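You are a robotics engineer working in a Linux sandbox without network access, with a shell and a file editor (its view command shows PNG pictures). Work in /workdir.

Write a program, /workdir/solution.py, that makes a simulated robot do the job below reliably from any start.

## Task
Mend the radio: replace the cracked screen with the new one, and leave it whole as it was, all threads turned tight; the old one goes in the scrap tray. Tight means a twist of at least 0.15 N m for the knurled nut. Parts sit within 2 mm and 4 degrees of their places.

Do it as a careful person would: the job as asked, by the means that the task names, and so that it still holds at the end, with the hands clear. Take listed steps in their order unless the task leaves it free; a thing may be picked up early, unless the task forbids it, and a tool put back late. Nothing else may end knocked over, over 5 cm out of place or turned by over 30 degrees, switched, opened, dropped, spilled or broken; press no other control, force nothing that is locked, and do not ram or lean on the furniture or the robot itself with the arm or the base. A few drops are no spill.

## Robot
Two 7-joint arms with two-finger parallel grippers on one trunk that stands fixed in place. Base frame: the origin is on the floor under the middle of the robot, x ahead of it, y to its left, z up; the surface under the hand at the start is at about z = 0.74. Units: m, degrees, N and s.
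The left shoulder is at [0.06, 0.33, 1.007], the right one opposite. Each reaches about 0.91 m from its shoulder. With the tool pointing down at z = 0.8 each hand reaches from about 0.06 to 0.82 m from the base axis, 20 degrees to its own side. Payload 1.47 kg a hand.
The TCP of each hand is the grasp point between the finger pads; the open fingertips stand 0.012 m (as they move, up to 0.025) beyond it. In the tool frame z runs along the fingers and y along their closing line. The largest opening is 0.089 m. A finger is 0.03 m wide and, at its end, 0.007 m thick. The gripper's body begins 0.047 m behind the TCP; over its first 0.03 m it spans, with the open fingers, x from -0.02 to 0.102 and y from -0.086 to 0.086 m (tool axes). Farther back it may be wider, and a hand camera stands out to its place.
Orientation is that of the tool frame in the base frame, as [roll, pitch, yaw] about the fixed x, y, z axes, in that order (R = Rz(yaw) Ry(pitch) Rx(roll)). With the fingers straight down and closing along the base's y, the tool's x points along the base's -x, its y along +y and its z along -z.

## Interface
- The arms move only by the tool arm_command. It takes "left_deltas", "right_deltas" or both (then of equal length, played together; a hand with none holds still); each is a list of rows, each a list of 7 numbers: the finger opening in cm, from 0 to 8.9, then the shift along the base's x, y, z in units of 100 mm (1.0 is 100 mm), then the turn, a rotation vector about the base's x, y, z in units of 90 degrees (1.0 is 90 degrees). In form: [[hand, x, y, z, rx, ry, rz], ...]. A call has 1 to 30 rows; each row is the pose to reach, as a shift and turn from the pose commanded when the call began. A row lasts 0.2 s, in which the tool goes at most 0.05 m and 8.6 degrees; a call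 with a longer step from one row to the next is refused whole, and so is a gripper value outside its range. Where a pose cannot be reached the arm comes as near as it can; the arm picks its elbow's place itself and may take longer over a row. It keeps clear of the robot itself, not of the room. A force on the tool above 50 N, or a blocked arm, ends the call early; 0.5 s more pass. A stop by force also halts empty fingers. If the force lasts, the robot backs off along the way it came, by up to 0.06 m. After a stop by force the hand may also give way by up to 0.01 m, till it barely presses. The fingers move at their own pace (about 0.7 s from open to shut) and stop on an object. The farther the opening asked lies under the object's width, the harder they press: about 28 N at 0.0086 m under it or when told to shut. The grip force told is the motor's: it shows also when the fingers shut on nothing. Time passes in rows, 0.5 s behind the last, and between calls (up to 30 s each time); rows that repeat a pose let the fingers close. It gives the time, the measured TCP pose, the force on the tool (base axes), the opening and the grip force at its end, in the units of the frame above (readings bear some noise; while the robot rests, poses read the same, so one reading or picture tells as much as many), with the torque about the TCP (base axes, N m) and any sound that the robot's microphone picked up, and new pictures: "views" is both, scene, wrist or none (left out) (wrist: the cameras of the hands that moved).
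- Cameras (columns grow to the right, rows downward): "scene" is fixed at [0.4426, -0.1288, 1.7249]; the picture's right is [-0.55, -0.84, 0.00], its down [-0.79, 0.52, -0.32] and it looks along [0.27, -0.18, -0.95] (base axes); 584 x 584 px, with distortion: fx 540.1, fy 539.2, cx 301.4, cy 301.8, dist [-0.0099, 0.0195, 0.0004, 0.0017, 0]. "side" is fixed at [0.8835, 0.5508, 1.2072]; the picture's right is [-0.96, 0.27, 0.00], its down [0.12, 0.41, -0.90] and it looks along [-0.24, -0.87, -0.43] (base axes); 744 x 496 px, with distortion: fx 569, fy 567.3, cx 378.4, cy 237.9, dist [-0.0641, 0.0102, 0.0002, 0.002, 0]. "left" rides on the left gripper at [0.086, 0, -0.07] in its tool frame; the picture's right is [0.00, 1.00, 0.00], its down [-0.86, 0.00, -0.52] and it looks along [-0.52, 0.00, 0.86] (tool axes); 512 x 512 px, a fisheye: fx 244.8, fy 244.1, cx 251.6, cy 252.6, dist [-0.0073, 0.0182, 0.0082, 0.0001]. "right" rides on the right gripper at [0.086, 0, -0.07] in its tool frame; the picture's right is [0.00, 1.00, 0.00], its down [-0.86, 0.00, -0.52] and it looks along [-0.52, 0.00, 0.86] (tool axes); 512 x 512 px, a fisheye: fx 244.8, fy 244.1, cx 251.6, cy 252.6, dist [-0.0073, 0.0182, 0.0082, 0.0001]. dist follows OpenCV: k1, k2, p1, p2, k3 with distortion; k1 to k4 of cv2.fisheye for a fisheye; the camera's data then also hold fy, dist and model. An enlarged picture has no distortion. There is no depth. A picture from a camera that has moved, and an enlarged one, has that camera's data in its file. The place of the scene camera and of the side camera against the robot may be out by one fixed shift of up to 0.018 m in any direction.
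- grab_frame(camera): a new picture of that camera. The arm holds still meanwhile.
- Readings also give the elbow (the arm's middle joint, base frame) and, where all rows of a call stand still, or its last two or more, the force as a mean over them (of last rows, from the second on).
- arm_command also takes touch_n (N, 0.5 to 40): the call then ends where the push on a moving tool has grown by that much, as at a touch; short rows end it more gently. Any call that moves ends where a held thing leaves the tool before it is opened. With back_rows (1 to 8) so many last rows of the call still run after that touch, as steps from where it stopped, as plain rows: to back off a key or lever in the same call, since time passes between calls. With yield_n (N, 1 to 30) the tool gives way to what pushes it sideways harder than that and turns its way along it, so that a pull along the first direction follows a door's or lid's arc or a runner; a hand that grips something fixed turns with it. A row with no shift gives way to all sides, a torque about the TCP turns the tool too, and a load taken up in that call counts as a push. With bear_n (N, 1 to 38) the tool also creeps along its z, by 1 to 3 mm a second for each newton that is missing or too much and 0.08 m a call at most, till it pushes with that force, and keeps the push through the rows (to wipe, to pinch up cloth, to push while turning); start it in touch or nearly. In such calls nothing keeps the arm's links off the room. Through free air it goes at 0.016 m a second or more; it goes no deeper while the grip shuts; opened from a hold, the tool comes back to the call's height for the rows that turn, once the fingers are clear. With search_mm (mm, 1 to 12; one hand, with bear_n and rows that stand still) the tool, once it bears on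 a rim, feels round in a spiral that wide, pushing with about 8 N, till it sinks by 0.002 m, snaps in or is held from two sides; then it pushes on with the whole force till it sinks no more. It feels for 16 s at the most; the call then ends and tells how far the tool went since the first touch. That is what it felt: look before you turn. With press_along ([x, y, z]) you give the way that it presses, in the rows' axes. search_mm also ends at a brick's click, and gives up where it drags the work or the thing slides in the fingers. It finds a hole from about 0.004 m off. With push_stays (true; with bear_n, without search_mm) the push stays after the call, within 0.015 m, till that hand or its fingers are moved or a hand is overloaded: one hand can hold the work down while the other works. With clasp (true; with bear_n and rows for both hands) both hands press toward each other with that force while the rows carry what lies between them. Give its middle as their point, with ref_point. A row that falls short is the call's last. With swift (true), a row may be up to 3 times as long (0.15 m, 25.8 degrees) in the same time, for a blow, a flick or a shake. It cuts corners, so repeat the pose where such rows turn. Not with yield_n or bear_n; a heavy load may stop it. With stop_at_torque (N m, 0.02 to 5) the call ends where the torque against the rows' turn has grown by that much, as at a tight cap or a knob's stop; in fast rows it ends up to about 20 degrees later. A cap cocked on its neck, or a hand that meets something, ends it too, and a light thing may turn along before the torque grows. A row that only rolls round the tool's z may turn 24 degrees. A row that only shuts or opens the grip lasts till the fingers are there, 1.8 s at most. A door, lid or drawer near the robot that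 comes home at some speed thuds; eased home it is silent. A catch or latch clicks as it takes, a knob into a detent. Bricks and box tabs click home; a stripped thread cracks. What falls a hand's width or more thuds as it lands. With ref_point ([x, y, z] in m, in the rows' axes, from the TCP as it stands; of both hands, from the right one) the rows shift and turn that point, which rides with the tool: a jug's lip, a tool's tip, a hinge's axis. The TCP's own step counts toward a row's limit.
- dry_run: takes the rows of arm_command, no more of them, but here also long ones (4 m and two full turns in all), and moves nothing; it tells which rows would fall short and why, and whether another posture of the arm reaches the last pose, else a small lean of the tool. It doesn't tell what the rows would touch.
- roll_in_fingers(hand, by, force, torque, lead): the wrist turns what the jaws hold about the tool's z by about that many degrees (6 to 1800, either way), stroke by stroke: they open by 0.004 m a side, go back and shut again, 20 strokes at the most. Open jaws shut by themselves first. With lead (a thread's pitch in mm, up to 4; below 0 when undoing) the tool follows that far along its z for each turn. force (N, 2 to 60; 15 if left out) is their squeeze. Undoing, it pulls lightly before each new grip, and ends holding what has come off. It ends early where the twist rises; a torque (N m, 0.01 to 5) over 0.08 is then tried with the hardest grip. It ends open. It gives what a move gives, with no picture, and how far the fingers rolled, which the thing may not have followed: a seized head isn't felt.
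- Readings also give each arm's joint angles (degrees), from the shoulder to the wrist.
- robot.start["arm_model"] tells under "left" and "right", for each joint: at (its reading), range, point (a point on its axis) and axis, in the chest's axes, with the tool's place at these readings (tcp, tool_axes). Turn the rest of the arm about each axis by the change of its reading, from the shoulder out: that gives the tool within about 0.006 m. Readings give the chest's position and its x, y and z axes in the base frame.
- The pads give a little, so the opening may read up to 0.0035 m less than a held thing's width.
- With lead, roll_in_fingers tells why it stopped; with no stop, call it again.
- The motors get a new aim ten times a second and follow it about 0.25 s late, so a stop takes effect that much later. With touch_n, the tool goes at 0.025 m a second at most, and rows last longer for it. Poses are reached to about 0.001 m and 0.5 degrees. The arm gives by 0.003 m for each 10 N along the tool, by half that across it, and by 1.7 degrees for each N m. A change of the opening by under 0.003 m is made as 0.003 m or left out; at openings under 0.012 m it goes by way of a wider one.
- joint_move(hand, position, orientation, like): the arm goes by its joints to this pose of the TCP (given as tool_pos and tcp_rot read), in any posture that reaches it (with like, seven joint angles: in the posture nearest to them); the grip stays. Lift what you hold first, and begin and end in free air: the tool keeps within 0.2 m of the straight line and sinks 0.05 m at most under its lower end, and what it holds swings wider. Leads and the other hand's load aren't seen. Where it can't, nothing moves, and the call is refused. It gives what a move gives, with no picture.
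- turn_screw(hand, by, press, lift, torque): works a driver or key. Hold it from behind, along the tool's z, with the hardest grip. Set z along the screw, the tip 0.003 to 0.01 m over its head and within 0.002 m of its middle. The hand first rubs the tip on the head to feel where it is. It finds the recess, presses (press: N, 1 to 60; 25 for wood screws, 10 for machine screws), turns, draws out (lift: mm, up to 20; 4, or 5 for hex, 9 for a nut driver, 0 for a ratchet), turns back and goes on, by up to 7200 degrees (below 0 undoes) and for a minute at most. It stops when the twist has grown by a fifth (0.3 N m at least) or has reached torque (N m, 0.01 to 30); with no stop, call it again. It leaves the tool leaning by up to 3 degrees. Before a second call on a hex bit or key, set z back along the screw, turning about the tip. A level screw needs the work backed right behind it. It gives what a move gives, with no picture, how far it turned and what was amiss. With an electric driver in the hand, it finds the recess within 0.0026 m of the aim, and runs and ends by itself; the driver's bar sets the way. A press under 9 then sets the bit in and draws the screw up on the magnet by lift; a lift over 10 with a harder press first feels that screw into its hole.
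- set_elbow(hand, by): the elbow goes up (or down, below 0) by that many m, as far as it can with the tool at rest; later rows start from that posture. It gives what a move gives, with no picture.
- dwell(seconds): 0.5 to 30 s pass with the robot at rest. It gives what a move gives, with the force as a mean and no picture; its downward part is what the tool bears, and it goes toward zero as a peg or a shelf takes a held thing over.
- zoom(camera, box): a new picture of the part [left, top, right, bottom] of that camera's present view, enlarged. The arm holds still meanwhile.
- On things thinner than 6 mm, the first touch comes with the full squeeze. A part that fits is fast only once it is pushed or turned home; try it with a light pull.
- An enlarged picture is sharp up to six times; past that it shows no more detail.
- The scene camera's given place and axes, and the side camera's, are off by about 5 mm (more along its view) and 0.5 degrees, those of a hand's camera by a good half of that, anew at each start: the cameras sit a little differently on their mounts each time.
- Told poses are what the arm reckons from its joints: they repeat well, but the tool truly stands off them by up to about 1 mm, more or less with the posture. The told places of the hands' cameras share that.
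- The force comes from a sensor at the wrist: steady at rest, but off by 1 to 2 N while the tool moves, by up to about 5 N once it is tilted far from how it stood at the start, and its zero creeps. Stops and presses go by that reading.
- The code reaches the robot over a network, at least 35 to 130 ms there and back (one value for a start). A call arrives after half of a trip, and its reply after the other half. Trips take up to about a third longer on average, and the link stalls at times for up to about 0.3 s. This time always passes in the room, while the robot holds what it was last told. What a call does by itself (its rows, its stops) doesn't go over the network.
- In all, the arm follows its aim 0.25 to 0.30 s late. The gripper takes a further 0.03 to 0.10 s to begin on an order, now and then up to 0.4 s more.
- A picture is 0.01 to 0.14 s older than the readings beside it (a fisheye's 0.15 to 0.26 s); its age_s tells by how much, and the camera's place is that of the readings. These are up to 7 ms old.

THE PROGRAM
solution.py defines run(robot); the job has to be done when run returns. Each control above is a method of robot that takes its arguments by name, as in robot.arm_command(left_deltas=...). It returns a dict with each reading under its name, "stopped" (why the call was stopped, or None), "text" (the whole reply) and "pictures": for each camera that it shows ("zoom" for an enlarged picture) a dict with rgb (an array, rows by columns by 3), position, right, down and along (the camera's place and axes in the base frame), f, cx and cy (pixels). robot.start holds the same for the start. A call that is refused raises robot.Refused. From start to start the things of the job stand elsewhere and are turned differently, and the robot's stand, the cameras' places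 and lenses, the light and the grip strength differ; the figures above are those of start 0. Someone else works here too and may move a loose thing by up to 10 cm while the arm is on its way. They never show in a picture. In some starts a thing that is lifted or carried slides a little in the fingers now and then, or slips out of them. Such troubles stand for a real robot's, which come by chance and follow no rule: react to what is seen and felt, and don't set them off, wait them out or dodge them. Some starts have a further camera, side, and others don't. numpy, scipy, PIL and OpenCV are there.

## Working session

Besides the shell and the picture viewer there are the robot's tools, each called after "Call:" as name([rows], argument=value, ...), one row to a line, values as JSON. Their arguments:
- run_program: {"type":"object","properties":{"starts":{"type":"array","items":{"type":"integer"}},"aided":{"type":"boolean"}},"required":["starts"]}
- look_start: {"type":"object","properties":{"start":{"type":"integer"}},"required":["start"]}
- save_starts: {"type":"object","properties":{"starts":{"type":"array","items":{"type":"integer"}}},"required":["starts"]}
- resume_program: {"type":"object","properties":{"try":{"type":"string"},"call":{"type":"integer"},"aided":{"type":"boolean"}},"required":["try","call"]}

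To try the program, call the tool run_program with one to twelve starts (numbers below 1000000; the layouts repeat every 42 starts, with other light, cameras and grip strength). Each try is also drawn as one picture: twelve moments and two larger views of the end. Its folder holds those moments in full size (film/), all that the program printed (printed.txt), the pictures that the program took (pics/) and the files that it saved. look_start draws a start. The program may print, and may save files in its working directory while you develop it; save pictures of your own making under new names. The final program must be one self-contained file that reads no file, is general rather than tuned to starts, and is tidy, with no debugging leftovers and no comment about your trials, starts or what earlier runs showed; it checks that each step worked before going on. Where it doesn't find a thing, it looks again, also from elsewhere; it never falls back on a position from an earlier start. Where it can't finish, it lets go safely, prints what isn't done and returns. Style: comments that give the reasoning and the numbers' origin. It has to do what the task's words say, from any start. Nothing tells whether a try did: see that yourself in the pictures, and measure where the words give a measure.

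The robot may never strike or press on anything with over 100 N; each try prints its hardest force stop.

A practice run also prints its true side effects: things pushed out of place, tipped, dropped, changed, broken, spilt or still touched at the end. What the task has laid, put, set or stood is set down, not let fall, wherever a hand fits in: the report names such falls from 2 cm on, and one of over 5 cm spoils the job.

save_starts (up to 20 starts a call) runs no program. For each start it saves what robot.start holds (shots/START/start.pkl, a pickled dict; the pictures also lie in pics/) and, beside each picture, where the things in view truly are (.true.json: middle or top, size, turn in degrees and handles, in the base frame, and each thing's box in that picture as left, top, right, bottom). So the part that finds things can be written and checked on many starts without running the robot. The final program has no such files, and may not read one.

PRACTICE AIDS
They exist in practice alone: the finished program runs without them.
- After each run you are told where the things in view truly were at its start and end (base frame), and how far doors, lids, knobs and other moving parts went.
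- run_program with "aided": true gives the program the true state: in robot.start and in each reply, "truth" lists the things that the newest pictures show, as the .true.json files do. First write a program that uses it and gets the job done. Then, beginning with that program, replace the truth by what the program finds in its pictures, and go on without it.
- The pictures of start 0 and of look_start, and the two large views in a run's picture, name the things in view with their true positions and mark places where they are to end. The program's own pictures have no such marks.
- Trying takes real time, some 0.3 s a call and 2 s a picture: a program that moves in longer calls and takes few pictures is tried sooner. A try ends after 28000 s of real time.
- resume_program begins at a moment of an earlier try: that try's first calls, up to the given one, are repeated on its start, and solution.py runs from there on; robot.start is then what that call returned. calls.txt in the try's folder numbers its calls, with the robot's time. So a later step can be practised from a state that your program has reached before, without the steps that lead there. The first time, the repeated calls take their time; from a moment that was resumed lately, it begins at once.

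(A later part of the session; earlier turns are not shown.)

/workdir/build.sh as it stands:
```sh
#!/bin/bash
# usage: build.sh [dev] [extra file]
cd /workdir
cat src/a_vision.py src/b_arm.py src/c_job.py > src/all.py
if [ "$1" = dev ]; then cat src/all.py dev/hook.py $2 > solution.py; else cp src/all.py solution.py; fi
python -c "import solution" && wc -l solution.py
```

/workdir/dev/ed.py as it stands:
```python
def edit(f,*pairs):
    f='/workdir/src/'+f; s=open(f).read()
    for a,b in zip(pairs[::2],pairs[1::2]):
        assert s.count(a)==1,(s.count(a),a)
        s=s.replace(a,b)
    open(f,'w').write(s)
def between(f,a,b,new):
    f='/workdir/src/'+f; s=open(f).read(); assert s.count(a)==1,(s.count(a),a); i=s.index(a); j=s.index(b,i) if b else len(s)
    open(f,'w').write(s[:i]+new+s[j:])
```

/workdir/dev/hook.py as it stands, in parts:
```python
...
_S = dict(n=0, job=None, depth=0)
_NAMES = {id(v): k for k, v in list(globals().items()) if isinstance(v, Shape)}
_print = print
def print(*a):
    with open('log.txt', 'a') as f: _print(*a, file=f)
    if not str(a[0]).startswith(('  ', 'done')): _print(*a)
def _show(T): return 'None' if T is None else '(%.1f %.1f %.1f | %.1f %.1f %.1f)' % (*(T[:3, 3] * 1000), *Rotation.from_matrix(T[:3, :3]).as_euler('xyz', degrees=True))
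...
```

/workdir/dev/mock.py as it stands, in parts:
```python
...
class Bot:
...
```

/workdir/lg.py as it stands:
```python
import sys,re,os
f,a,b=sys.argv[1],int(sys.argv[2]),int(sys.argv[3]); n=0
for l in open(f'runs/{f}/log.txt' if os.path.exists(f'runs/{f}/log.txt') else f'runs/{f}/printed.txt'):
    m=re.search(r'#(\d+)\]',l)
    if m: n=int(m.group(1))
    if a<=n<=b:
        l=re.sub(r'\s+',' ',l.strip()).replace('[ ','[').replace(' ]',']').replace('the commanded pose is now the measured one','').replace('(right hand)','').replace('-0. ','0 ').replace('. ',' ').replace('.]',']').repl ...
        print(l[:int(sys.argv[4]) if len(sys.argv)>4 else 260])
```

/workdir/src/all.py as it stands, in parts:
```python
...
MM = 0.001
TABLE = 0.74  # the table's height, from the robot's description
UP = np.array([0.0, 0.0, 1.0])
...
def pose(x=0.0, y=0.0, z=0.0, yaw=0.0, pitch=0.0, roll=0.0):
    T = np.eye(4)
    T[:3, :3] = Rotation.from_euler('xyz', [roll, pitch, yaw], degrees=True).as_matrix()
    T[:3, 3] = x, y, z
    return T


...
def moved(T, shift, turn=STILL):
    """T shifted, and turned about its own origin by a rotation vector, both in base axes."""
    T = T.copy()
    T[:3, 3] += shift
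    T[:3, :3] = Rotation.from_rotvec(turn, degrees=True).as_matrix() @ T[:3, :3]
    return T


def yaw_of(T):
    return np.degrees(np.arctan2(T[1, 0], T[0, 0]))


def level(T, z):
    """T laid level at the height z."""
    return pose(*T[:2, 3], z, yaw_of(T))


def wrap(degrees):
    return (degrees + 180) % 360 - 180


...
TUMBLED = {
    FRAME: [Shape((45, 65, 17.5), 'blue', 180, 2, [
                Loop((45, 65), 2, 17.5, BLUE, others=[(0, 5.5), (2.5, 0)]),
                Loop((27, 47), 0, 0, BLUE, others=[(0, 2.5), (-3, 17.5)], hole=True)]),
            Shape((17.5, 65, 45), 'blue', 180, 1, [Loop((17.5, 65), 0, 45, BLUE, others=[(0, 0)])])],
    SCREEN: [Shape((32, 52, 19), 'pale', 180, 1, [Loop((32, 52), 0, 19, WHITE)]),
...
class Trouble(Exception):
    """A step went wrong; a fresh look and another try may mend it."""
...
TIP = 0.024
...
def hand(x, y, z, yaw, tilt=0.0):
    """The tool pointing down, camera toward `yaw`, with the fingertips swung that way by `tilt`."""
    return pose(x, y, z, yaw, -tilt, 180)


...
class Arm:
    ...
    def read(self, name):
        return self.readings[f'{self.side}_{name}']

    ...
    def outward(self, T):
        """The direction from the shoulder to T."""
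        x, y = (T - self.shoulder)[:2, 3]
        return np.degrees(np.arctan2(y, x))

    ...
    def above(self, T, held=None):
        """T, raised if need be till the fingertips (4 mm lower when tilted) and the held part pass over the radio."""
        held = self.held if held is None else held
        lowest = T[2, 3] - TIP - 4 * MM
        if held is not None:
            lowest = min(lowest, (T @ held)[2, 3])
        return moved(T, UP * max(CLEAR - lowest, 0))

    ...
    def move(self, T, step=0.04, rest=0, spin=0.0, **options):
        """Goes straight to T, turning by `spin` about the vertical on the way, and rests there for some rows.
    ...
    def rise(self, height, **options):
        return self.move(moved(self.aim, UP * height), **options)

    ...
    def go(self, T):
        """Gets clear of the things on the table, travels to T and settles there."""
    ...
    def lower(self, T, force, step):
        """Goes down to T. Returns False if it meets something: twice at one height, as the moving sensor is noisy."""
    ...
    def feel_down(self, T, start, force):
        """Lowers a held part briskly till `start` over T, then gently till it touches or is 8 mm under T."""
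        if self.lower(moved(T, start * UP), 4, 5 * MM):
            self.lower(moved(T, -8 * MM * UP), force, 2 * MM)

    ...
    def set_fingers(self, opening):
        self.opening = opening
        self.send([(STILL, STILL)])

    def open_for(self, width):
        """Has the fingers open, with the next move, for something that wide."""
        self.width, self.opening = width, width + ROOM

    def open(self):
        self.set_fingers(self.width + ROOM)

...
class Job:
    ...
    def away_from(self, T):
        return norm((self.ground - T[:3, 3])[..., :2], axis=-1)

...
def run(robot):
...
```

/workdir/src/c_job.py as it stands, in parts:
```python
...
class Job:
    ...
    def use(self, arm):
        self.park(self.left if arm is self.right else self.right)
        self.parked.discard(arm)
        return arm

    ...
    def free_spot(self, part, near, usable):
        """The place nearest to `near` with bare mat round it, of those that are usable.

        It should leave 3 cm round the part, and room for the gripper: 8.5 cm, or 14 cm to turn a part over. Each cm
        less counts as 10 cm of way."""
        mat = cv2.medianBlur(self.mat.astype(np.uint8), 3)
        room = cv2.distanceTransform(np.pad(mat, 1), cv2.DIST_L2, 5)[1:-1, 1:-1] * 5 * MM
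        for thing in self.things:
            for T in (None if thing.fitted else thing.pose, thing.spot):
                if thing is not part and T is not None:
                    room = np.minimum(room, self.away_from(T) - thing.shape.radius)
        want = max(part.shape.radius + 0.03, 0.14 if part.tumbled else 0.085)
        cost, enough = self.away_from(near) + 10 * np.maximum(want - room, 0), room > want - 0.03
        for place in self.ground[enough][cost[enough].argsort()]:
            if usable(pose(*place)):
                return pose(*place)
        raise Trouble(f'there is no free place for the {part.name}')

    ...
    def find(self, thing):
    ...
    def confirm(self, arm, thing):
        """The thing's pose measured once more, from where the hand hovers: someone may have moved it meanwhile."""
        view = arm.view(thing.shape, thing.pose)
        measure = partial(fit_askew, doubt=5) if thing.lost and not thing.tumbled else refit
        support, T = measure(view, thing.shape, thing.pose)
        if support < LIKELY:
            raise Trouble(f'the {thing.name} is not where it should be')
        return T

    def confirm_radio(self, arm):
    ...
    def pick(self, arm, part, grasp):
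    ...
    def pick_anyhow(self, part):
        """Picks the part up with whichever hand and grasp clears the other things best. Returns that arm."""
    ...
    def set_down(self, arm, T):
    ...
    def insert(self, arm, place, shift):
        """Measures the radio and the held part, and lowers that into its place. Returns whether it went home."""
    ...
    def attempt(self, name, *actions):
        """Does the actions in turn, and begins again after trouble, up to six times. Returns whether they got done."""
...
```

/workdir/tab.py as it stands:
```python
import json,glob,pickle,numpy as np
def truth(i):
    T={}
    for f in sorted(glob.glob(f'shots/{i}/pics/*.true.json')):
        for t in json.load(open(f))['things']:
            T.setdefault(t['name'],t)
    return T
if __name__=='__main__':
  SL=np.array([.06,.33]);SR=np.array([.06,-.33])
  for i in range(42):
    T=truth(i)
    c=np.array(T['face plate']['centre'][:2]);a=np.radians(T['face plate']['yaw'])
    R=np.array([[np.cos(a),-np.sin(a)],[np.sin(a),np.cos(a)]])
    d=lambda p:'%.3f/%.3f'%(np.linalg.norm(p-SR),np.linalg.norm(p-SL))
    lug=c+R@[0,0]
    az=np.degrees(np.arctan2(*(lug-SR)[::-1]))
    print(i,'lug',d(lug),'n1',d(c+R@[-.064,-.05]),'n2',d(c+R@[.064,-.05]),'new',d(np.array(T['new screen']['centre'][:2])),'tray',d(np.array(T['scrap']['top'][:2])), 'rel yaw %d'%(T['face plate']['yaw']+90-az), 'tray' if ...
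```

```bash
cd /workdir && cat > dev/m3.py <<'EOF'
import sys; sys.path[:0]=['/workdir/dev']
import mock as M, numpy as np, cv2
S=M.S
att=S.Job.attempt
res={}; ims=[]
def a(self,name,*acts):
    r=att(self,name,*acts)
    part={'put the cracked screen in the scrap tray':self.new}.get(name)
    if part:
        arm=self.right
        mat=cv2.medianBlur(self.mat.astype(np.uint8),3); room=cv2.distanceTransform(np.pad(mat,1),cv2.DIST_L2,5)[1:-1,1:-1]*.005
        im=cv2.cvtColor(mat*120,cv2.COLOR_GRAY2BGR)
        for t in self.things:
            for P in (None if t.fitted else t.pose,t.spot):
                if t is not part and P is not None:
                    room=np.minimum(room,self.away_from(P)-t.shape.radius)
                    cv2.circle(im, tuple(np.round((P[1::-1, 3] - self.ground[0, 0, 1::-1]) / .005).astype(int)), int(t.shape.radius / .005), (0, 255, 255))
        d=self.away_from(arm.shoulder); m=(d>.45)&(d<.53)
        im[m,0]=200
        res[name]='%.3f'%room[m].max(); ims.append(cv2.resize(im[::-1,::-1],None,fx=2,fy=2))
    return r
S.Job.attempt=a
for i in (0,5,10,37):
    M.B=B=M.Bot(i); S.print=lambda *a:None; res.clear(); S.run(B); print(i,list(res.values()),flush=True)
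cv2.imwrite('/workdir/v/m.png',np.vstack([np.hstack(ims[:2]),np.hstack(ims[2:])]))
EOF
python dev/m3.py
```

```text
0 ['0.105']
5 ['0.095']
10 ['0.095']
37 ['0.090']
```

View /workdir/v/m.png

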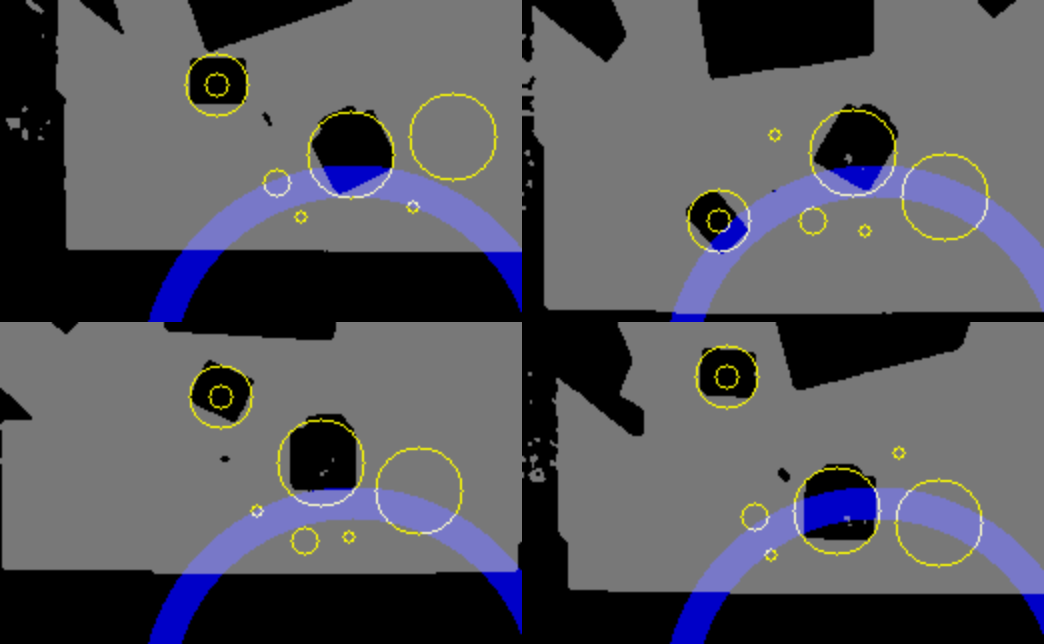

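```bash
cd /workdir && python - <<'EOF'
import sys; sys.path.insert(0,'dev')
from ed import *
edit('c_job.py',
"""        It should leave 3 cm round the part, and room for the gripper: 8.5 cm, or 14 cm to turn a part over. Each cm
        less counts as 10 cm of way.\"\"\"""",
"""        There must be room for the part and for the open fingers (5.5 cm). It should be 3 cm more, or 14 cm where the
        hand lies down to turn a part over: each cm less counts as 10 cm of way.\"\"\"""",
"""        want = max(part.shape.radius + 0.03, 0.14 if part.tumbled else 0.085)
        cost, enough = self.away_from(near) + 10 * np.maximum(want - room, 0), room > want - 0.03
""",
"""        least = max(part.shape.radius, 0.055)
        want = 0.14 if part.tumbled else least + 0.03
        cost, enough = self.away_from(near) + 10 * np.maximum(want - room, 0), room > least
""")
s=open('dev/hook.py').read()
s=s.replace("if isinstance(v, Shape)}\n","if isinstance(v, Shape)}\n_NAMES.update({id(t): _NAMES[id(k)] + ('_flip', '_edge')[i] for k, ts in TUMBLED.items() for i, t in enumerate(ts)})\n")
open('dev/hook.py','w').write(s)
EOF
cat > dev/q2.py <<'EOF'
def quarter(job, part, dims, n, where):
    arm = job.use(job.right)
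    a, w, h = dims
    job.find(part)
    T = pose(*where, TABLE); T = T @ pose(yaw=arm.outward(T))
    yaw = 0 if part in job.nuts else 90
    grasp = min((part.grasp(y, 0) for y in (yaw, yaw + 180)), key=lambda g: abs(wrap(yaw_of(part.pose @ g) - arm.outward(part.pose))))
    job.pick(arm, part, grasp)
    job.set_down(arm, T @ pose(yaw=-yaw_of(grasp)))
    a, w, h = a * MM, w * MM, h * MM
    for k in range(n):
        arm.open_for(w)
        tool = T @ hand(a / 2 - 4.5 * MM, 0, 13.5 * MM, 0, 50) @ pose(z=-TIP)
        arm.go(arm.above(tool))
        arm.lower(tool, 5, 5 * MM)
        arm.set_fingers(0.0)
        held = inv(arm.tool) @ T
        arm.rise(0.04, step=0.01)
        end = T @ pose(z=a / 2) @ pose(pitch=85) @ pose(z=-h / 2) @ inv(held)
        arm.move(moved(end, 0.04 * UP), step=0.01)
        arm.feel_down(end, 12 * MM, 2.5)
        arm.open()
        arm.move(arm.above(arm.aim), step=0.02)
        a, h = h, a
    part.lost = True

def body(job):
    for part, dims, n in ((job.nuts[0], (24.3, 24.3, 14), 2), (job.new, (32, 52, 19), 1), (job.frame, (45, 65, 17.5), 2), (job.nuts[1], (24.3, 24.3, 14), 1)):
        job.find(part); home = level(part.pose, TABLE)
        quarter(job, part, dims, n, (0.43, 0.04))
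        print('TUMBLED', part.name, n, _S['n'])
        print('RESULT', job.attempt('rescue ' + part.name, job.recover), _S['n'], _show(part.pose), part.tumbled, part.lost)
        job.find(part)
        job.set_down(job.pick_anyhow(part), home)
EOF
python dev/res.py 026_start86 182 dev/q2.py
```

```text
1510 solution.py
```

Call:
resume_program(try="026_start86", call=182)

```text
start 86: the program ran to its end; ended at 1205 s after 534 calls; force stops 0; side effects: none; picture: runs/028_start86/film.png
truly, at the start (base frame, m): radio body middle [0.469, -0.371, 0.773], turned -117.0 degrees; new screen middle [0.563, -0.141, 0.749], turned -129.0 degrees; screen frame middle [0.411, -0.341, 0.775], turned -117.0 degrees; face plate middle [0.452, -0.362, 0.783], turned -117.0 degrees; knurled nut middle [0.436, -0.282, 0.789], turned -117.0 degrees; knurled nut middle [0.378, -0.396, 0.789], turned -117.0 degrees; cracked screen middle [0.411, -0.341, 0.77], turned -117.0 degrees; scrap top [0.714, -0.029, 0.744], turned -57.0 degrees; scrap tray middle [0.714, -0.029, 0.752], turned -57.0 degrees
truly, at the end (base frame, m): radio body middle [0.469, -0.37, 0.773], turned -117.0 degrees; new screen middle [0.563, -0.14, 0.756], turned -39.0 degrees; screen frame middle [0.305, -0.224, 0.749], turned -27.0 degrees; face plate middle [0.666, -0.505, 0.757], turned -117.0 degrees; knurled nut middle [0.449, -0.105, 0.752], turned -60.0 degrees; knurled nut middle [0.305, -0.496, 0.752], turned 73.0 degrees; cracked screen middle [0.41, -0.34, 0.77], turned -117.0 degrees; scrap top [0.714, -0.029, 0.744], turned -57.0 degrees
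TUMBLED left nut 2 224
rescue left nut: something is in the way of the fingers at the left nut
rescue left nut: something is in the way of the fingers at the left nut
rescue left nut: something is in the way of the fingers at the left nut
rescue left nut: something is in the way of the fingers at the left nut
rescue left nut: something is in the way of the fingers at the left nut
rescue left nut: something is in the way of the fingers at the left nut
RESULT False 312 (426.7 32.1 732.8 | 0.0 0.0 44.2) True True
TUMBLED new screen 1 359
rescue new screen: something is in the way of the fingers at the left nut
rescue new screen: something is in the way of the fingers at the left nut
rescue new screen: something is in the way of the fingers at the left nut
rescue new screen: something is in the way of the fingers at the left nut
rescue new screen: something is in the way of the fingers at the left nut
rescue new screen: something is in the way of the fingers at the left nut
RESULT False 451 (430.0 40.0 740.0 | 0.0 0.0 135.0) False True
TUMBLED screen frame 2 507
rescue screen frame: something is in the way of the fingers at the left nut
rescue screen frame: something is in the way of the fingers at the left nut
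rescue screen frame: something is in the way of the fingers at the left nut
rescue screen frame: something is in the way of the fingers at the left nut
rescue screen frame: something is in the way of the fingers at the left nut
rescue screen frame: something is in the way of the fingers at the left nut
RESULT False 578 (430.0 40.0 740.0 | 0.0 0.0 -45.0) False True
TUMBLED right nut 1 626
rescue right nut: something is in the way of the fingers at the left nut
rescue right nut: something is in the way of the fingers at the left nut
rescue right nut: something is in the way of the fingers at the left nut
rescue right nut: something is in the way of the fingers at the left nut
rescue right nut: something is in the way of the fingers at the left nut
rescue right nut: something is in the way of the fingers at the left nut
RESULT False 697 (430.0 40.0 740.0 | 0.0 0.0 45.0) False True
END clock 1205.2 calls 716
```

```bash
cd /workdir && python lg.py 028_start86 220 245 230
```

```text
[364.5 #220] r move 6 [0 0 0 -28 0 0 0] {touch_n: 4} -> [440.1 50.9 776.4] [180.0 35.1 45.3] F [-0.8 -0.2 -0.4] Mz 0.04 w 0.0239 g 27.5 j 32 61 23 8 |
[366.3 #221] r move 11 [0 0 0 -20 0 0 -0] {touch_n: 2.5} -> [440.5 51.2 769.2] [-180.0 35.0 45.3] F [-0.6 -0.5 0.1] Mz 0.01 w 0.0239 g 27.3 j 33 62 23 8 | stopped in row 6 : TOUCH
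[367.3 #222] r move 7 [0 0 0 -12.64 0 0 -0] {touch_n: 2.5} -> [440.5 51.2 769.2] [180.0 35.1 45.3] F [-0.6 -0.3 0.1] Mz 0.01 w 0.0239 g 28.1 j 33 62 23 8 | stopped in row 2 : TOUCH
[368.3 #223] r set_fingers 1 [4.13 0 0 0 0 0 0] -> [440.5 51.2 769.2] [-179.9 35.0 45.3] F [-0.4 -0.5 -0.2] Mz 0.0 w 0.0407 g 0.0 j 33 62 23 8 |
[369.7 #224] r move 4 [4.13 0 0 74.8 0 0 0] -> [439.9 50.2 843.8] [-179.9 35.0 45.3] F [-0.8 -0.4 -0.4] Mz 0.02 w 0.0407 g 0.1 j 33 56 23 8 |
TUMBLED left nut 2 224
[369.7 #224] step rescue left nut
[373.1 #225] r move 14 [4.13 -3.69 -411.25 62 12.69 -33.9 -48.21] -> [436.3 -360.2 906.2] [-179.8 -0.1 -4.5] F [-0.1 0.0 0.1] Mz 0.01 w 0.0407 g 0.0 j -10 -13 5 -1 |
[373.1 #226] recog BODY ranked<level_fits (451.6 -361.5 739.9 | 0.0 0.0 -117.0) d (-0.2 0.2 -0.1 | 0.0 0.0 -0.0) q 0.90 pic 226
[376.4 #227] r move 13 [4.13 -34.71 372.04 -28.06 -0.07 0.01 49.58] -> [401.3 11.8 877.6] [180.0 -0.1 44.9] F [-0.4 -0.3 0.3] Mz 0.01 w 0.0407 g 0.0 j 16 10 29 4 |
[376.4 #228] recog NUT ranked<level_fits (431.0 41.4 738.6 | 0.0 0.0 45.0) d (1.6 0.3 -1.4 | 0.0 0.0 0.0) q 0.79 pic 228
[376.4 #228] recog NUT_flip ranked<level_fits (430.6 41.0 741.0 | 0.0 0.0 45.0) d (1.2 0.2 1.0 | 0.0 0.0 0.0) q 1.00 pic 228
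[376.4 #228] recog NUT_edge ranked<level_fits (431.8 45.6 738.8 | 0.0 0.0 78.9) d (5.3 2.7 -1.2 | 0.0 0.0 33.9) q 0.48 pic 228
[378.1 #229] r move 4 [4.13 0.79 0.95 -33.88 -0.02 0.02 0.06] -> [401.8 12.8 844.2] [180.0 -0.1 44.9] F [-0.2 -0.4 0.5] Mz 0.0 w 0.0407 g 0.1 j 17 13 28 7 |
[378.1 #230] recog NUT ranked<level_fits (430.8 41.7 738.1 | 0.0 0.0 45.0) d (0.7 0.4 -1.9 | 0.0 0.0 0.0) q 0.77 pic 230
[378.1 #230] recog NUT_flip ranked<level_fits (430.5 41.3 740.7 | 0.0 0.0 45.0) d (0.1 0.3 0.7 | 0.0 0.0 0.0) q 1.00 pic 230
[378.1 #230] recog NUT_edge ranked<level_fits (432.4 43.9 738.3 | 0.0 0.0 47.9) d (3.3 0.8 -1.7 | 0.0 0.0 2.9) q 0.50 pic 230
[378.1 #230] spot left nut (430.0 40.0 740.0 | 0.0 0.0 0.0)
[381.4 #231] r move 10 [4.15 20.78 21.08 -0.06 35.33 -35.34 0.01] -> [423.5 33.6 844.2] [-180.0 -49.7 44.9] F [-0.1 -0.3 0.6] Mz 0.03 w 0.0407 g 0.2 j 69 20 -27 14 |
[381.4 #232] fit NUT_flip confirm<pick (429.9 40.7 742.5 | 0.0 0.0 45.0) d (-0.8 0.0 1.8 | 0.0 0.0 0.0) q 1.00 pic 232
[382.9 #233] r move 4 [4.15 -0.75 -0.51 -0.06 0.06 -0.06 0.03] -> [422.5 33.1 844] [179.7 -50.2 45.1] F [0.1 -0.2 0.4] Mz 0.02 w 0.0407 g 0.0 j 69 20 -27 14 |
[386.5 #234] r move 15 [4.15 -0.03 0.04 -72.59 0 0.08 0.04] {touch_n: 5} -> [423 32.5 770.8] [179.7 -50.2 45.1] F [0.0 -0.1 0.3] Mz 0.02 w 0.0407 g 0.0 j 65 37 -22 17 |
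[387.6 #235] r set_fingers 1 [0 0 0 0 0 0 0] -> [422.6 32.8 770.8] [179.7 -50.1 45.1] F [0.3 -0.1 0.5] Mz 0.04 w 0.0239 g 27.7 j 65 37 -22 17 |
[390.2 #236] r move 10 [0 0 0 72.92 0 0 0] -> [422.5 33 844] [179.7 -50.1 45.1] F [0.1 -0.2 0.0] Mz 0.02 w 0.0239 g 28.4 j 67 20 -25 12 |
[393.7 #237] r move 14 [0 17.35 16.5 -0.33 -60.1 60.1 0] -> [440.3 49.7 843.7] [-179.9 35.1 45.0] F [-0.8 -0.6 -0.2] Mz 0.02 w 0.0239 g 27.8 j 33 56 22 8 |
[395.1 #238] r move 4 [0 -0.17 0.01 0.09 0 -0.04 0.02] -> [440.2 49.7 843.7] [-179.9 35.1 45.0] F [-0.8 -0.6 -0.2] Mz 0.02 w 0.0239 g 27.9 j 33 56 22 8 |
[398.2 #239] r move 13 [0 -0.14 0.01 -64.25 0 -0.04 0.02] {touch_n: 4} -> [439.9 49.6 779.6] [180.0 35.1 45.0] F [-0.5 -0.2 -0.4] Mz 0.02 w 0.0239 g 27.8 j 33 60 21 8 |
[400.4 #240] r move 11 [0 0 0 -20 0 0 0] {touch_n: 2.5} -> [439.5 49.1 769.2] [180.0 35.1 45.0] F [-0.7 -0.6 0.5] Mz 0.0 w 0.0239 g 27.6 j 33 61 21 8 | stopped in row 8 : TOUCH
[401.4 #241] r move 5 [0 0 0 -9.54 0 0 0] {touch_n: 2.5} -> [439.5 49.1 769.2] [-179.9 35.1 45.0] F [-0.7 -0.6 0.4] Mz 0.0 w 0.0239 g 27.8 j 33 61 21 8 | stopped in row 2 : TOUCH
[402.4 #242] r set_fingers 1 [4.15 0 0 0 0 0 0] -> [439.5 49 769.2] [-179.9 35.1 45.0] F [-0.5 -0.4 0.0] Mz 0.01 w 0.0407 g 0.1 j 33 61 21 8 |
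[403.8 #243] r move 4 [4.15 0 0 74.8 0 0 0] -> [439.7 49.3 844.1] [-179.9 35.0 45.0] F [-0.7 -0.7 -0.2] Mz 0.0 w 0.0407 g 0.0 j 33 56 22 7 |
[406.0 #244] r move 8 [4.15 -47.96 -47.21 30 24.76 -24.73 0.06] -> [391.8 2.5 873.5] [179.9 -0.1 44.9] F [-0.3 -0.2 0.2] Mz 0.0 w 0.0407 g 0.1 j 16 7 29 4 |
[406.0 #245] recog NUT ranked<level_fits (427.5 33.7 740.9 | 0.0 0.0 46.5) d (7.2 -3.5 0.9 | 0.0 0.0 0.0) q 0.50 pic 245
[406.0 #245] recog NUT_flip ranked<level_fits (426.7 33.0 740.9 | 0.0 0.0 46.5) d (6.2 -3.3 0.9 | 0.0 0.0 0.0) q 0.44 pic 245
[406.0 #245] recog NUT_edge ranked<level_fits (426.2 31.9 738.8 | 0.0 0.0 45.0) d (5.0 -3.8 -1.2 | 0.0 0.0 -1.5) q 0.91 pic 245
```

```bash
cd /workdir && python lg.py 028_start86 245 275 230
```

```text
[406.0 #245] recog NUT ranked<level_fits (427.5 33.7 740.9 | 0.0 0.0 46.5) d (7.2 -3.5 0.9 | 0.0 0.0 0.0) q 0.50 pic 245
[406.0 #245] recog NUT_flip ranked<level_fits (426.7 33.0 740.9 | 0.0 0.0 46.5) d (6.2 -3.3 0.9 | 0.0 0.0 0.0) q 0.44 pic 245
[406.0 #245] recog NUT_edge ranked<level_fits (426.2 31.9 738.8 | 0.0 0.0 45.0) d (5.0 -3.8 -1.2 | 0.0 0.0 -1.5) q 0.91 pic 245
[407.6 #246] r move 4 [4.15 5.97 1.24 -29.85 0 0.04 -0.36] -> [397.5 3.8 843.9] [179.9 0.0 45.0] F [-0.2 -0.1 0.1] Mz 0.0 w 0.0407 g 0.1 j 17 12 28 5 |
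[407.6 #247] recog NUT ranked<level_fits (427.1 32.7 741.5 | 0.0 0.0 45.0) d (1.2 -0.1 1.5 | 0.0 0.0 -0.0) q 0.58 pic 247
[407.6 #247] recog NUT_flip ranked<level_fits (426.1 31.6 741.0 | 0.0 0.0 45.0) d (-0.2 -0.1 1.0 | 0.0 0.0 -0.0) q 0.47 pic 247
[407.6 #247] recog NUT_edge ranked<level_fits (426.3 32.0 740.1 | 0.0 0.0 44.7) d (0.2 0.1 0.1 | 0.0 0.0 -0.4) q 0.98 pic 247
[407.6 #247] spot left nut (425.0 30.0 740.0 | 0.0 0.0 0.0)
[410.7 #248] r move 10 [4.15 17.29 17.09 0.03 35.19 -35.52 -0.09] -> [414.9 20.5 844.1] [179.8 -49.9 44.6] F [0.1 -0.4 0.5] Mz 0.04 w 0.0407 g 0.0 j 86 23 -48 26 |
[410.7 #249] fit NUT_edge confirm<pick (426.7 32.1 732.6 | 0.0 0.0 44.1) d (0.3 -0.2 -7.5 | 0.0 0.0 -0.6) q 0.98 pic 249
[412.2 #250] r move 4 [4.15 0.29 0.31 -0.03 0.05 0.01 -0.54] -> [415.7 21 844.3] [179.8 -49.9 44.1] F [-0.2 -0.7 0.6] Mz 0.05 w 0.0407 g 0.1 j 87 24 -48 26 |
[416.3 #251] r move 17 [4.15 -0.14 0.02 -82.53 0.05 0.01 0.03] {touch_n: 5} -> [415.4 20.3 766.8] [179.9 -49.9 44.1] F [0.0 -1.0 1.6] Mz 0.08 w 0.0407 g 0.1 j 80 43 -38 31 | stopped in row 17 : TOUCH
[417.4 #252] r move 2 [4.15 -0.01 0 -5.24 0.05 0.01 0.03] {touch_n: 5} -> [414.9 20.7 766.8] [179.9 -49.9 44.1] F [-0.3 -1.0 2.0] Mz 0.1 w 0.0407 g 0.2 j 80 43 -38 31 | stopped in row 2 : TOUCH
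rescue left nut: something is in the way of the fingers at the left nut
[419.2 #253] r move 6 [4.15 0 0 77.2 0 0 0] -> [414.8 20.8 843.7] [179.8 -50.0 44.2] F [0.4 -0.5 0.8] Mz 0.07 w 0.0407 g 0.1 j 85 23 -46 24 |
[424.0 #254] r move 16 [4.15 21.45 -381.36 62 -17.31 48.42 -45.44] -> [436.7 -360.7 905.8] [-179.9 -0.3 -4.7] F [-0.4 0.0 0.4] Mz 0.0 w 0.0407 g 0.1 j -26 -14 21 -5 |
[424.0 #255] recog BODY ranked<level_fits (451.5 -361.7 739.9 | 0.0 0.0 -117.0) d (0.2 -0.1 -0.1 | 0.0 0.0 0.0) q 0.90 pic 255
[427.4 #256] r move 13 [4.15 -38.51 364.42 -29.69 -0.06 0.08 49.27] -> [398.2 4.1 876.5] [-179.9 0.1 44.5] F [0.0 -0.3 0.6] Mz 0.0 w 0.0407 g 0.1 j 1 10 44 7 |
[427.4 #257] recog NUT ranked<level_fits (427.4 33.1 741.3 | 0.0 0.0 44.1) d (1.2 0.2 1.3 | 0.0 0.0 -0.0) q 0.53 pic 257
[427.4 #257] recog NUT_flip ranked<level_fits (427.0 32.0 740.9 | 0.0 0.0 44.1) d (0.1 -0.3 0.9 | 0.0 0.0 -0.0) q 0.44 pic 257
[427.4 #257] recog NUT_edge ranked<level_fits (426.4 32.1 740.4 | 0.0 0.0 44.4) d (-0.2 0.2 0.4 | 0.0 0.0 0.4) q 0.86 pic 257
[429.0 #258] r move 4 [4.15 -0.22 -0.03 -32.32 0 -0.04 0.06] -> [397.6 4.4 843.8] [-179.9 0.1 44.5] F [-0.2 -0.2 0.0] Mz 0.01 w 0.0407 g 0.1 j 3 14 42 10 |
[429.0 #259] recog NUT ranked<level_fits (427.2 32.8 742.1 | 0.0 0.0 44.4) d (1.0 -0.0 2.1 | 0.0 0.0 -0.0) q 0.56 pic 259
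[429.0 #259] recog NUT_flip ranked<level_fits (426.4 31.4 741.6 | 0.0 0.0 44.4) d (-0.5 -0.5 1.6 | 0.0 0.0 -0.0) q 0.47 pic 259
[429.0 #259] recog NUT_edge ranked<level_fits (426.3 32.0 740.2 | 0.0 0.0 44.6) d (-0.2 0.0 0.2 | 0.0 0.0 0.1) q 1.00 pic 259
[429.0 #259] spot left nut (425.0 30.0 740.0 | 0.0 0.0 0.0)
[432.4 #260] r move 10 [4.15 17.08 16.75 0.06 35.1 -35.65 -0.07] -> [414.9 20.6 844] [-179.9 -50.2 44.9] F [0.1 -0.5 0.8] Mz 0.06 w 0.0407 g 0.1 j 63 18 -21 9 |
[432.4 #261] fit NUT_edge confirm<pick (426.7 32.2 733.1 | 0.0 0.0 43.9) d (0.4 -0.2 -7.1 | 0.0 0.0 -0.7) q 0.89 pic 261
[433.9 #262] r move 4 [4.15 0.3 0.36 0 -0.06 0.03 -0.8] -> [414.7 20.7 843.9] [-179.9 -50.1 43.9] F [0.2 -1.0 0.7] Mz 0.1 w 0.0407 g 0.0 j 64 18 -21 9 |
[438.1 #263] r move 17 [4.15 0.16 0.13 -81.97 -0.03 0.01 -0.03] {touch_n: 5} -> [415.5 20.9 766.8] [-179.9 -50.1 43.8] F [-0.6 -0.9 1.7] Mz 0.04 w 0.0407 g 0.1 j 60 37 -17 12 | stopped in row 17 : TOUCH
[439.1 #264] r move 1 [4.15 0.01 0.01 -4.8 -0.03 0.01 -0.03] {touch_n: 5} -> [415.4 20.7 766.8] [-179.9 -50.1 43.9] F [0.0 -0.9 1.2] Mz 0.08 w 0.0407 g 0.4 j 60 37 -17 12 | stopped in row 1 : TOUCH
rescue left nut: something is in the way of the fingers at the left nut
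[440.9 #265] r move 6 [4.15 0 0 77.2 0 0 0] -> [415.7 21.1 844.6] [180.0 -50.2 43.9] F [0.1 -0.4 0.4] Mz 0.04 w 0.0407 g 0.0 j 62 17 -19 8 |
[445.4 #266] r move 16 [4.15 21.29 -381.6 62 -17.32 48.47 -45.33] -> [436.6 -360.8 906] [180.0 0.1 -4.5] F [-0.2 -0.2 0.5] Mz -0.01 w 0.0407 g 0.2 j -31 -14 26 -6 |
[445.4 #267] recog BODY ranked<level_fits (451.6 -361.2 739.7 | 0.0 0.0 -116.9) d (-0.5 -0.1 -0.3 | 0.0 0.0 0.0) q 0.90 pic 267
[448.7 #268] r move 13 [4.15 -38.32 364.61 -29.75 0.01 -0.03 49.23] -> [398.7 3.7 875.6] [179.9 0.0 44.6] F [-0.3 -0.3 0.6] Mz 0.01 w 0.0407 g 0.1 j -7 12 54 10 |
[448.7 #269] recog NUT ranked<level_fits (427.2 32.8 741.2 | 0.0 0.0 43.9) d (0.8 0.1 1.2 | 0.0 0.0 0.0) q 0.53 pic 269
[448.7 #269] recog NUT_flip ranked<level_fits (426.1 32.0 740.5 | 0.0 0.0 43.9) d (-0.6 0.3 0.5 | 0.0 0.0 0.0) q 0.45 pic 269
[448.7 #269] recog NUT_edge ranked<level_fits (426.2 31.8 740.3 | 0.0 0.0 44.3) d (-0.6 0.1 0.3 | 0.0 0.0 0.4) q 0.86 pic 269
[450.4 #270] r move 4 [4.15 -0.66 -0.23 -32.05 0.02 0.02 0.03] -> [397.5 4.3 843.8] [179.9 0.0 44.6] F [-0.3 0.1 0.5] Mz 0.01 w 0.0407 g 0.0 j -4 17 51 13 |
[450.4 #271] recog NUT ranked<level_fits (427.1 33.0 742.5 | 0.0 0.0 44.3) d (1.4 0.2 2.5 | 0.0 0.0 0.0) q 0.53 pic 271
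[450.4 #271] recog NUT_flip ranked<level_fits (425.8 31.4 740.9 | 0.0 0.0 44.3) d (-0.5 -0.1 0.9 | 0.0 0.0 0.0) q 0.47 pic 271
[450.4 #271] recog NUT_edge ranked<level_fits (426.0 32.0 740.1 | 0.0 0.0 44.6) d (0.0 0.2 0.1 | 0.0 0.0 0.2) q 0.95 pic 271
[450.4 #271] spot left nut (425.0 30.0 740.0 | 0.0 0.0 0.0)
[454.0 #272] r move 10 [4.15 17.08 16.93 0.06 35.13 -35.58 -0.07] -> [415 20.8 844.3] [179.7 -50.0 44.9] F [0.5 -0.5 0.8] Mz 0.08 w 0.0407 g 0.1 j 59 17 -16 7 |
[454.0 #273] fit NUT_edge confirm<pick (426.9 32.0 732.6 | 0.0 0.0 44.0) d (0.6 -0.6 -7.5 | 0.0 0.0 -0.6) q 0.98 pic 273
[455.5 #274] r move 4 [4.15 0.63 0.15 -0.09 0.04 0.04 -0.6] -> [414.9 20.8 844.2] [179.7 -49.9 44.4] F [0.3 -0.4 0.4] Mz 0.05 w 0.0407 g 0.2 j 59 17 -16 6 |
[459.6 #275] r move 17 [4.15 0.16 0.05 -82.53 0.06 0.02 -0.05] {touch_n: 5} -> [415.3 21 767.1] [179.8 -49.9 44.4] F [0.5 -1.3 2.0] Mz 0.11 w 0.0407 g 0.0 j 57 36 -13 9 | stopped in row 17 : TOUCH
```

```bash
cd /workdir && python - <<'EOF'
import sys; sys.path.insert(0,'dev')
from ed import *
edit('c_job.py',
"""            raise Trouble(f'the {thing.name} is not where it should be')
        return T
""",
"""            raise Trouble(f'the {thing.name} is not where it should be')
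        return level(T, max(thing.pose[2, 3], TABLE)) if thing.tumbled else T  # such an outline tells no height
""")
EOF
sed -i "s/        job.find(part)\n        job.set_down/XX/" dev/q2.py
python - <<'EOF'
s=open('/workdir/dev/q2.py').read()
s=s.replace("        job.find(part)\n        job.set_down(job.pick_anyhow","        if part.lost: return\n        job.find(part)\n        job.set_down(job.pick_anyhow")
open('/workdir/dev/q2.py','w').write(s)
EOF
python dev/res.py 026_start86 182 dev/q2.py
```

```text
1511 solution.py
```

Call:
resume_program(try="026_start86", call=182)

```text
start 86: the program ran to its end; ended at 991 s after 402 calls; force stops 0; side effects: none; picture: runs/029_start86/film.png
truly, at the start (base frame, m): radio body middle [0.469, -0.371, 0.773], turned -117.0 degrees; new screen middle [0.563, -0.141, 0.749], turned -129.0 degrees; screen frame middle [0.411, -0.341, 0.775], turned -117.0 degrees; face plate middle [0.452, -0.362, 0.783], turned -117.0 degrees; knurled nut middle [0.436, -0.282, 0.789], turned -117.0 degrees; knurled nut middle [0.378, -0.396, 0.789], turned -117.0 degrees; cracked screen middle [0.411, -0.341, 0.77], turned -117.0 degrees; scrap top [0.714, -0.029, 0.744], turned -57.0 degrees; scrap tray middle [0.714, -0.029, 0.752], turned -57.0 degrees
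truly, at the end (base frame, m): radio body middle [0.469, -0.37, 0.773], turned -117.0 degrees; new screen middle [0.563, -0.14, 0.749], turned 51.0 degrees; screen frame middle [0.305, -0.225, 0.749], turned -117.0 degrees; face plate middle [0.666, -0.505, 0.757], turned -117.0 degrees; knurled nut middle [0.426, -0.165, 0.747], turned -25.0 degrees; knurled nut middle [0.306, -0.496, 0.747], turned -35.0 degrees; cracked screen middle [0.41, -0.34, 0.77], turned -117.0 degrees; scrap top [0.714, -0.029, 0.744], turned -57.0 degrees
TUMBLED left nut 2 224
RESULT True 264 (423.5 38.7 740.7 | 0.0 0.0 45.8) False False
TUMBLED new screen 1 310
RESULT True 365 (425.5 40.0 738.9 | 0.0 0.0 -44.6) False False
TUMBLED screen frame 2 422
RESULT True 460 (425.6 40.4 740.9 | 0.0 0.0 -44.7) False False
TUMBLED right nut 1 507
RESULT True 566 (423.8 34.6 740.7 | 0.0 0.0 44.5) False False
END clock 991.4 calls 584
```

```bash
cd /workdir && ./build.sh && python dev/mock.py | awk '{print $2}' | sort | uniq -c; ./build.sh dev; rm -rf old/src_030; cp -r src old/src_030
```

```text
1369 solution.py
     42 OK
1458 solution.py
```

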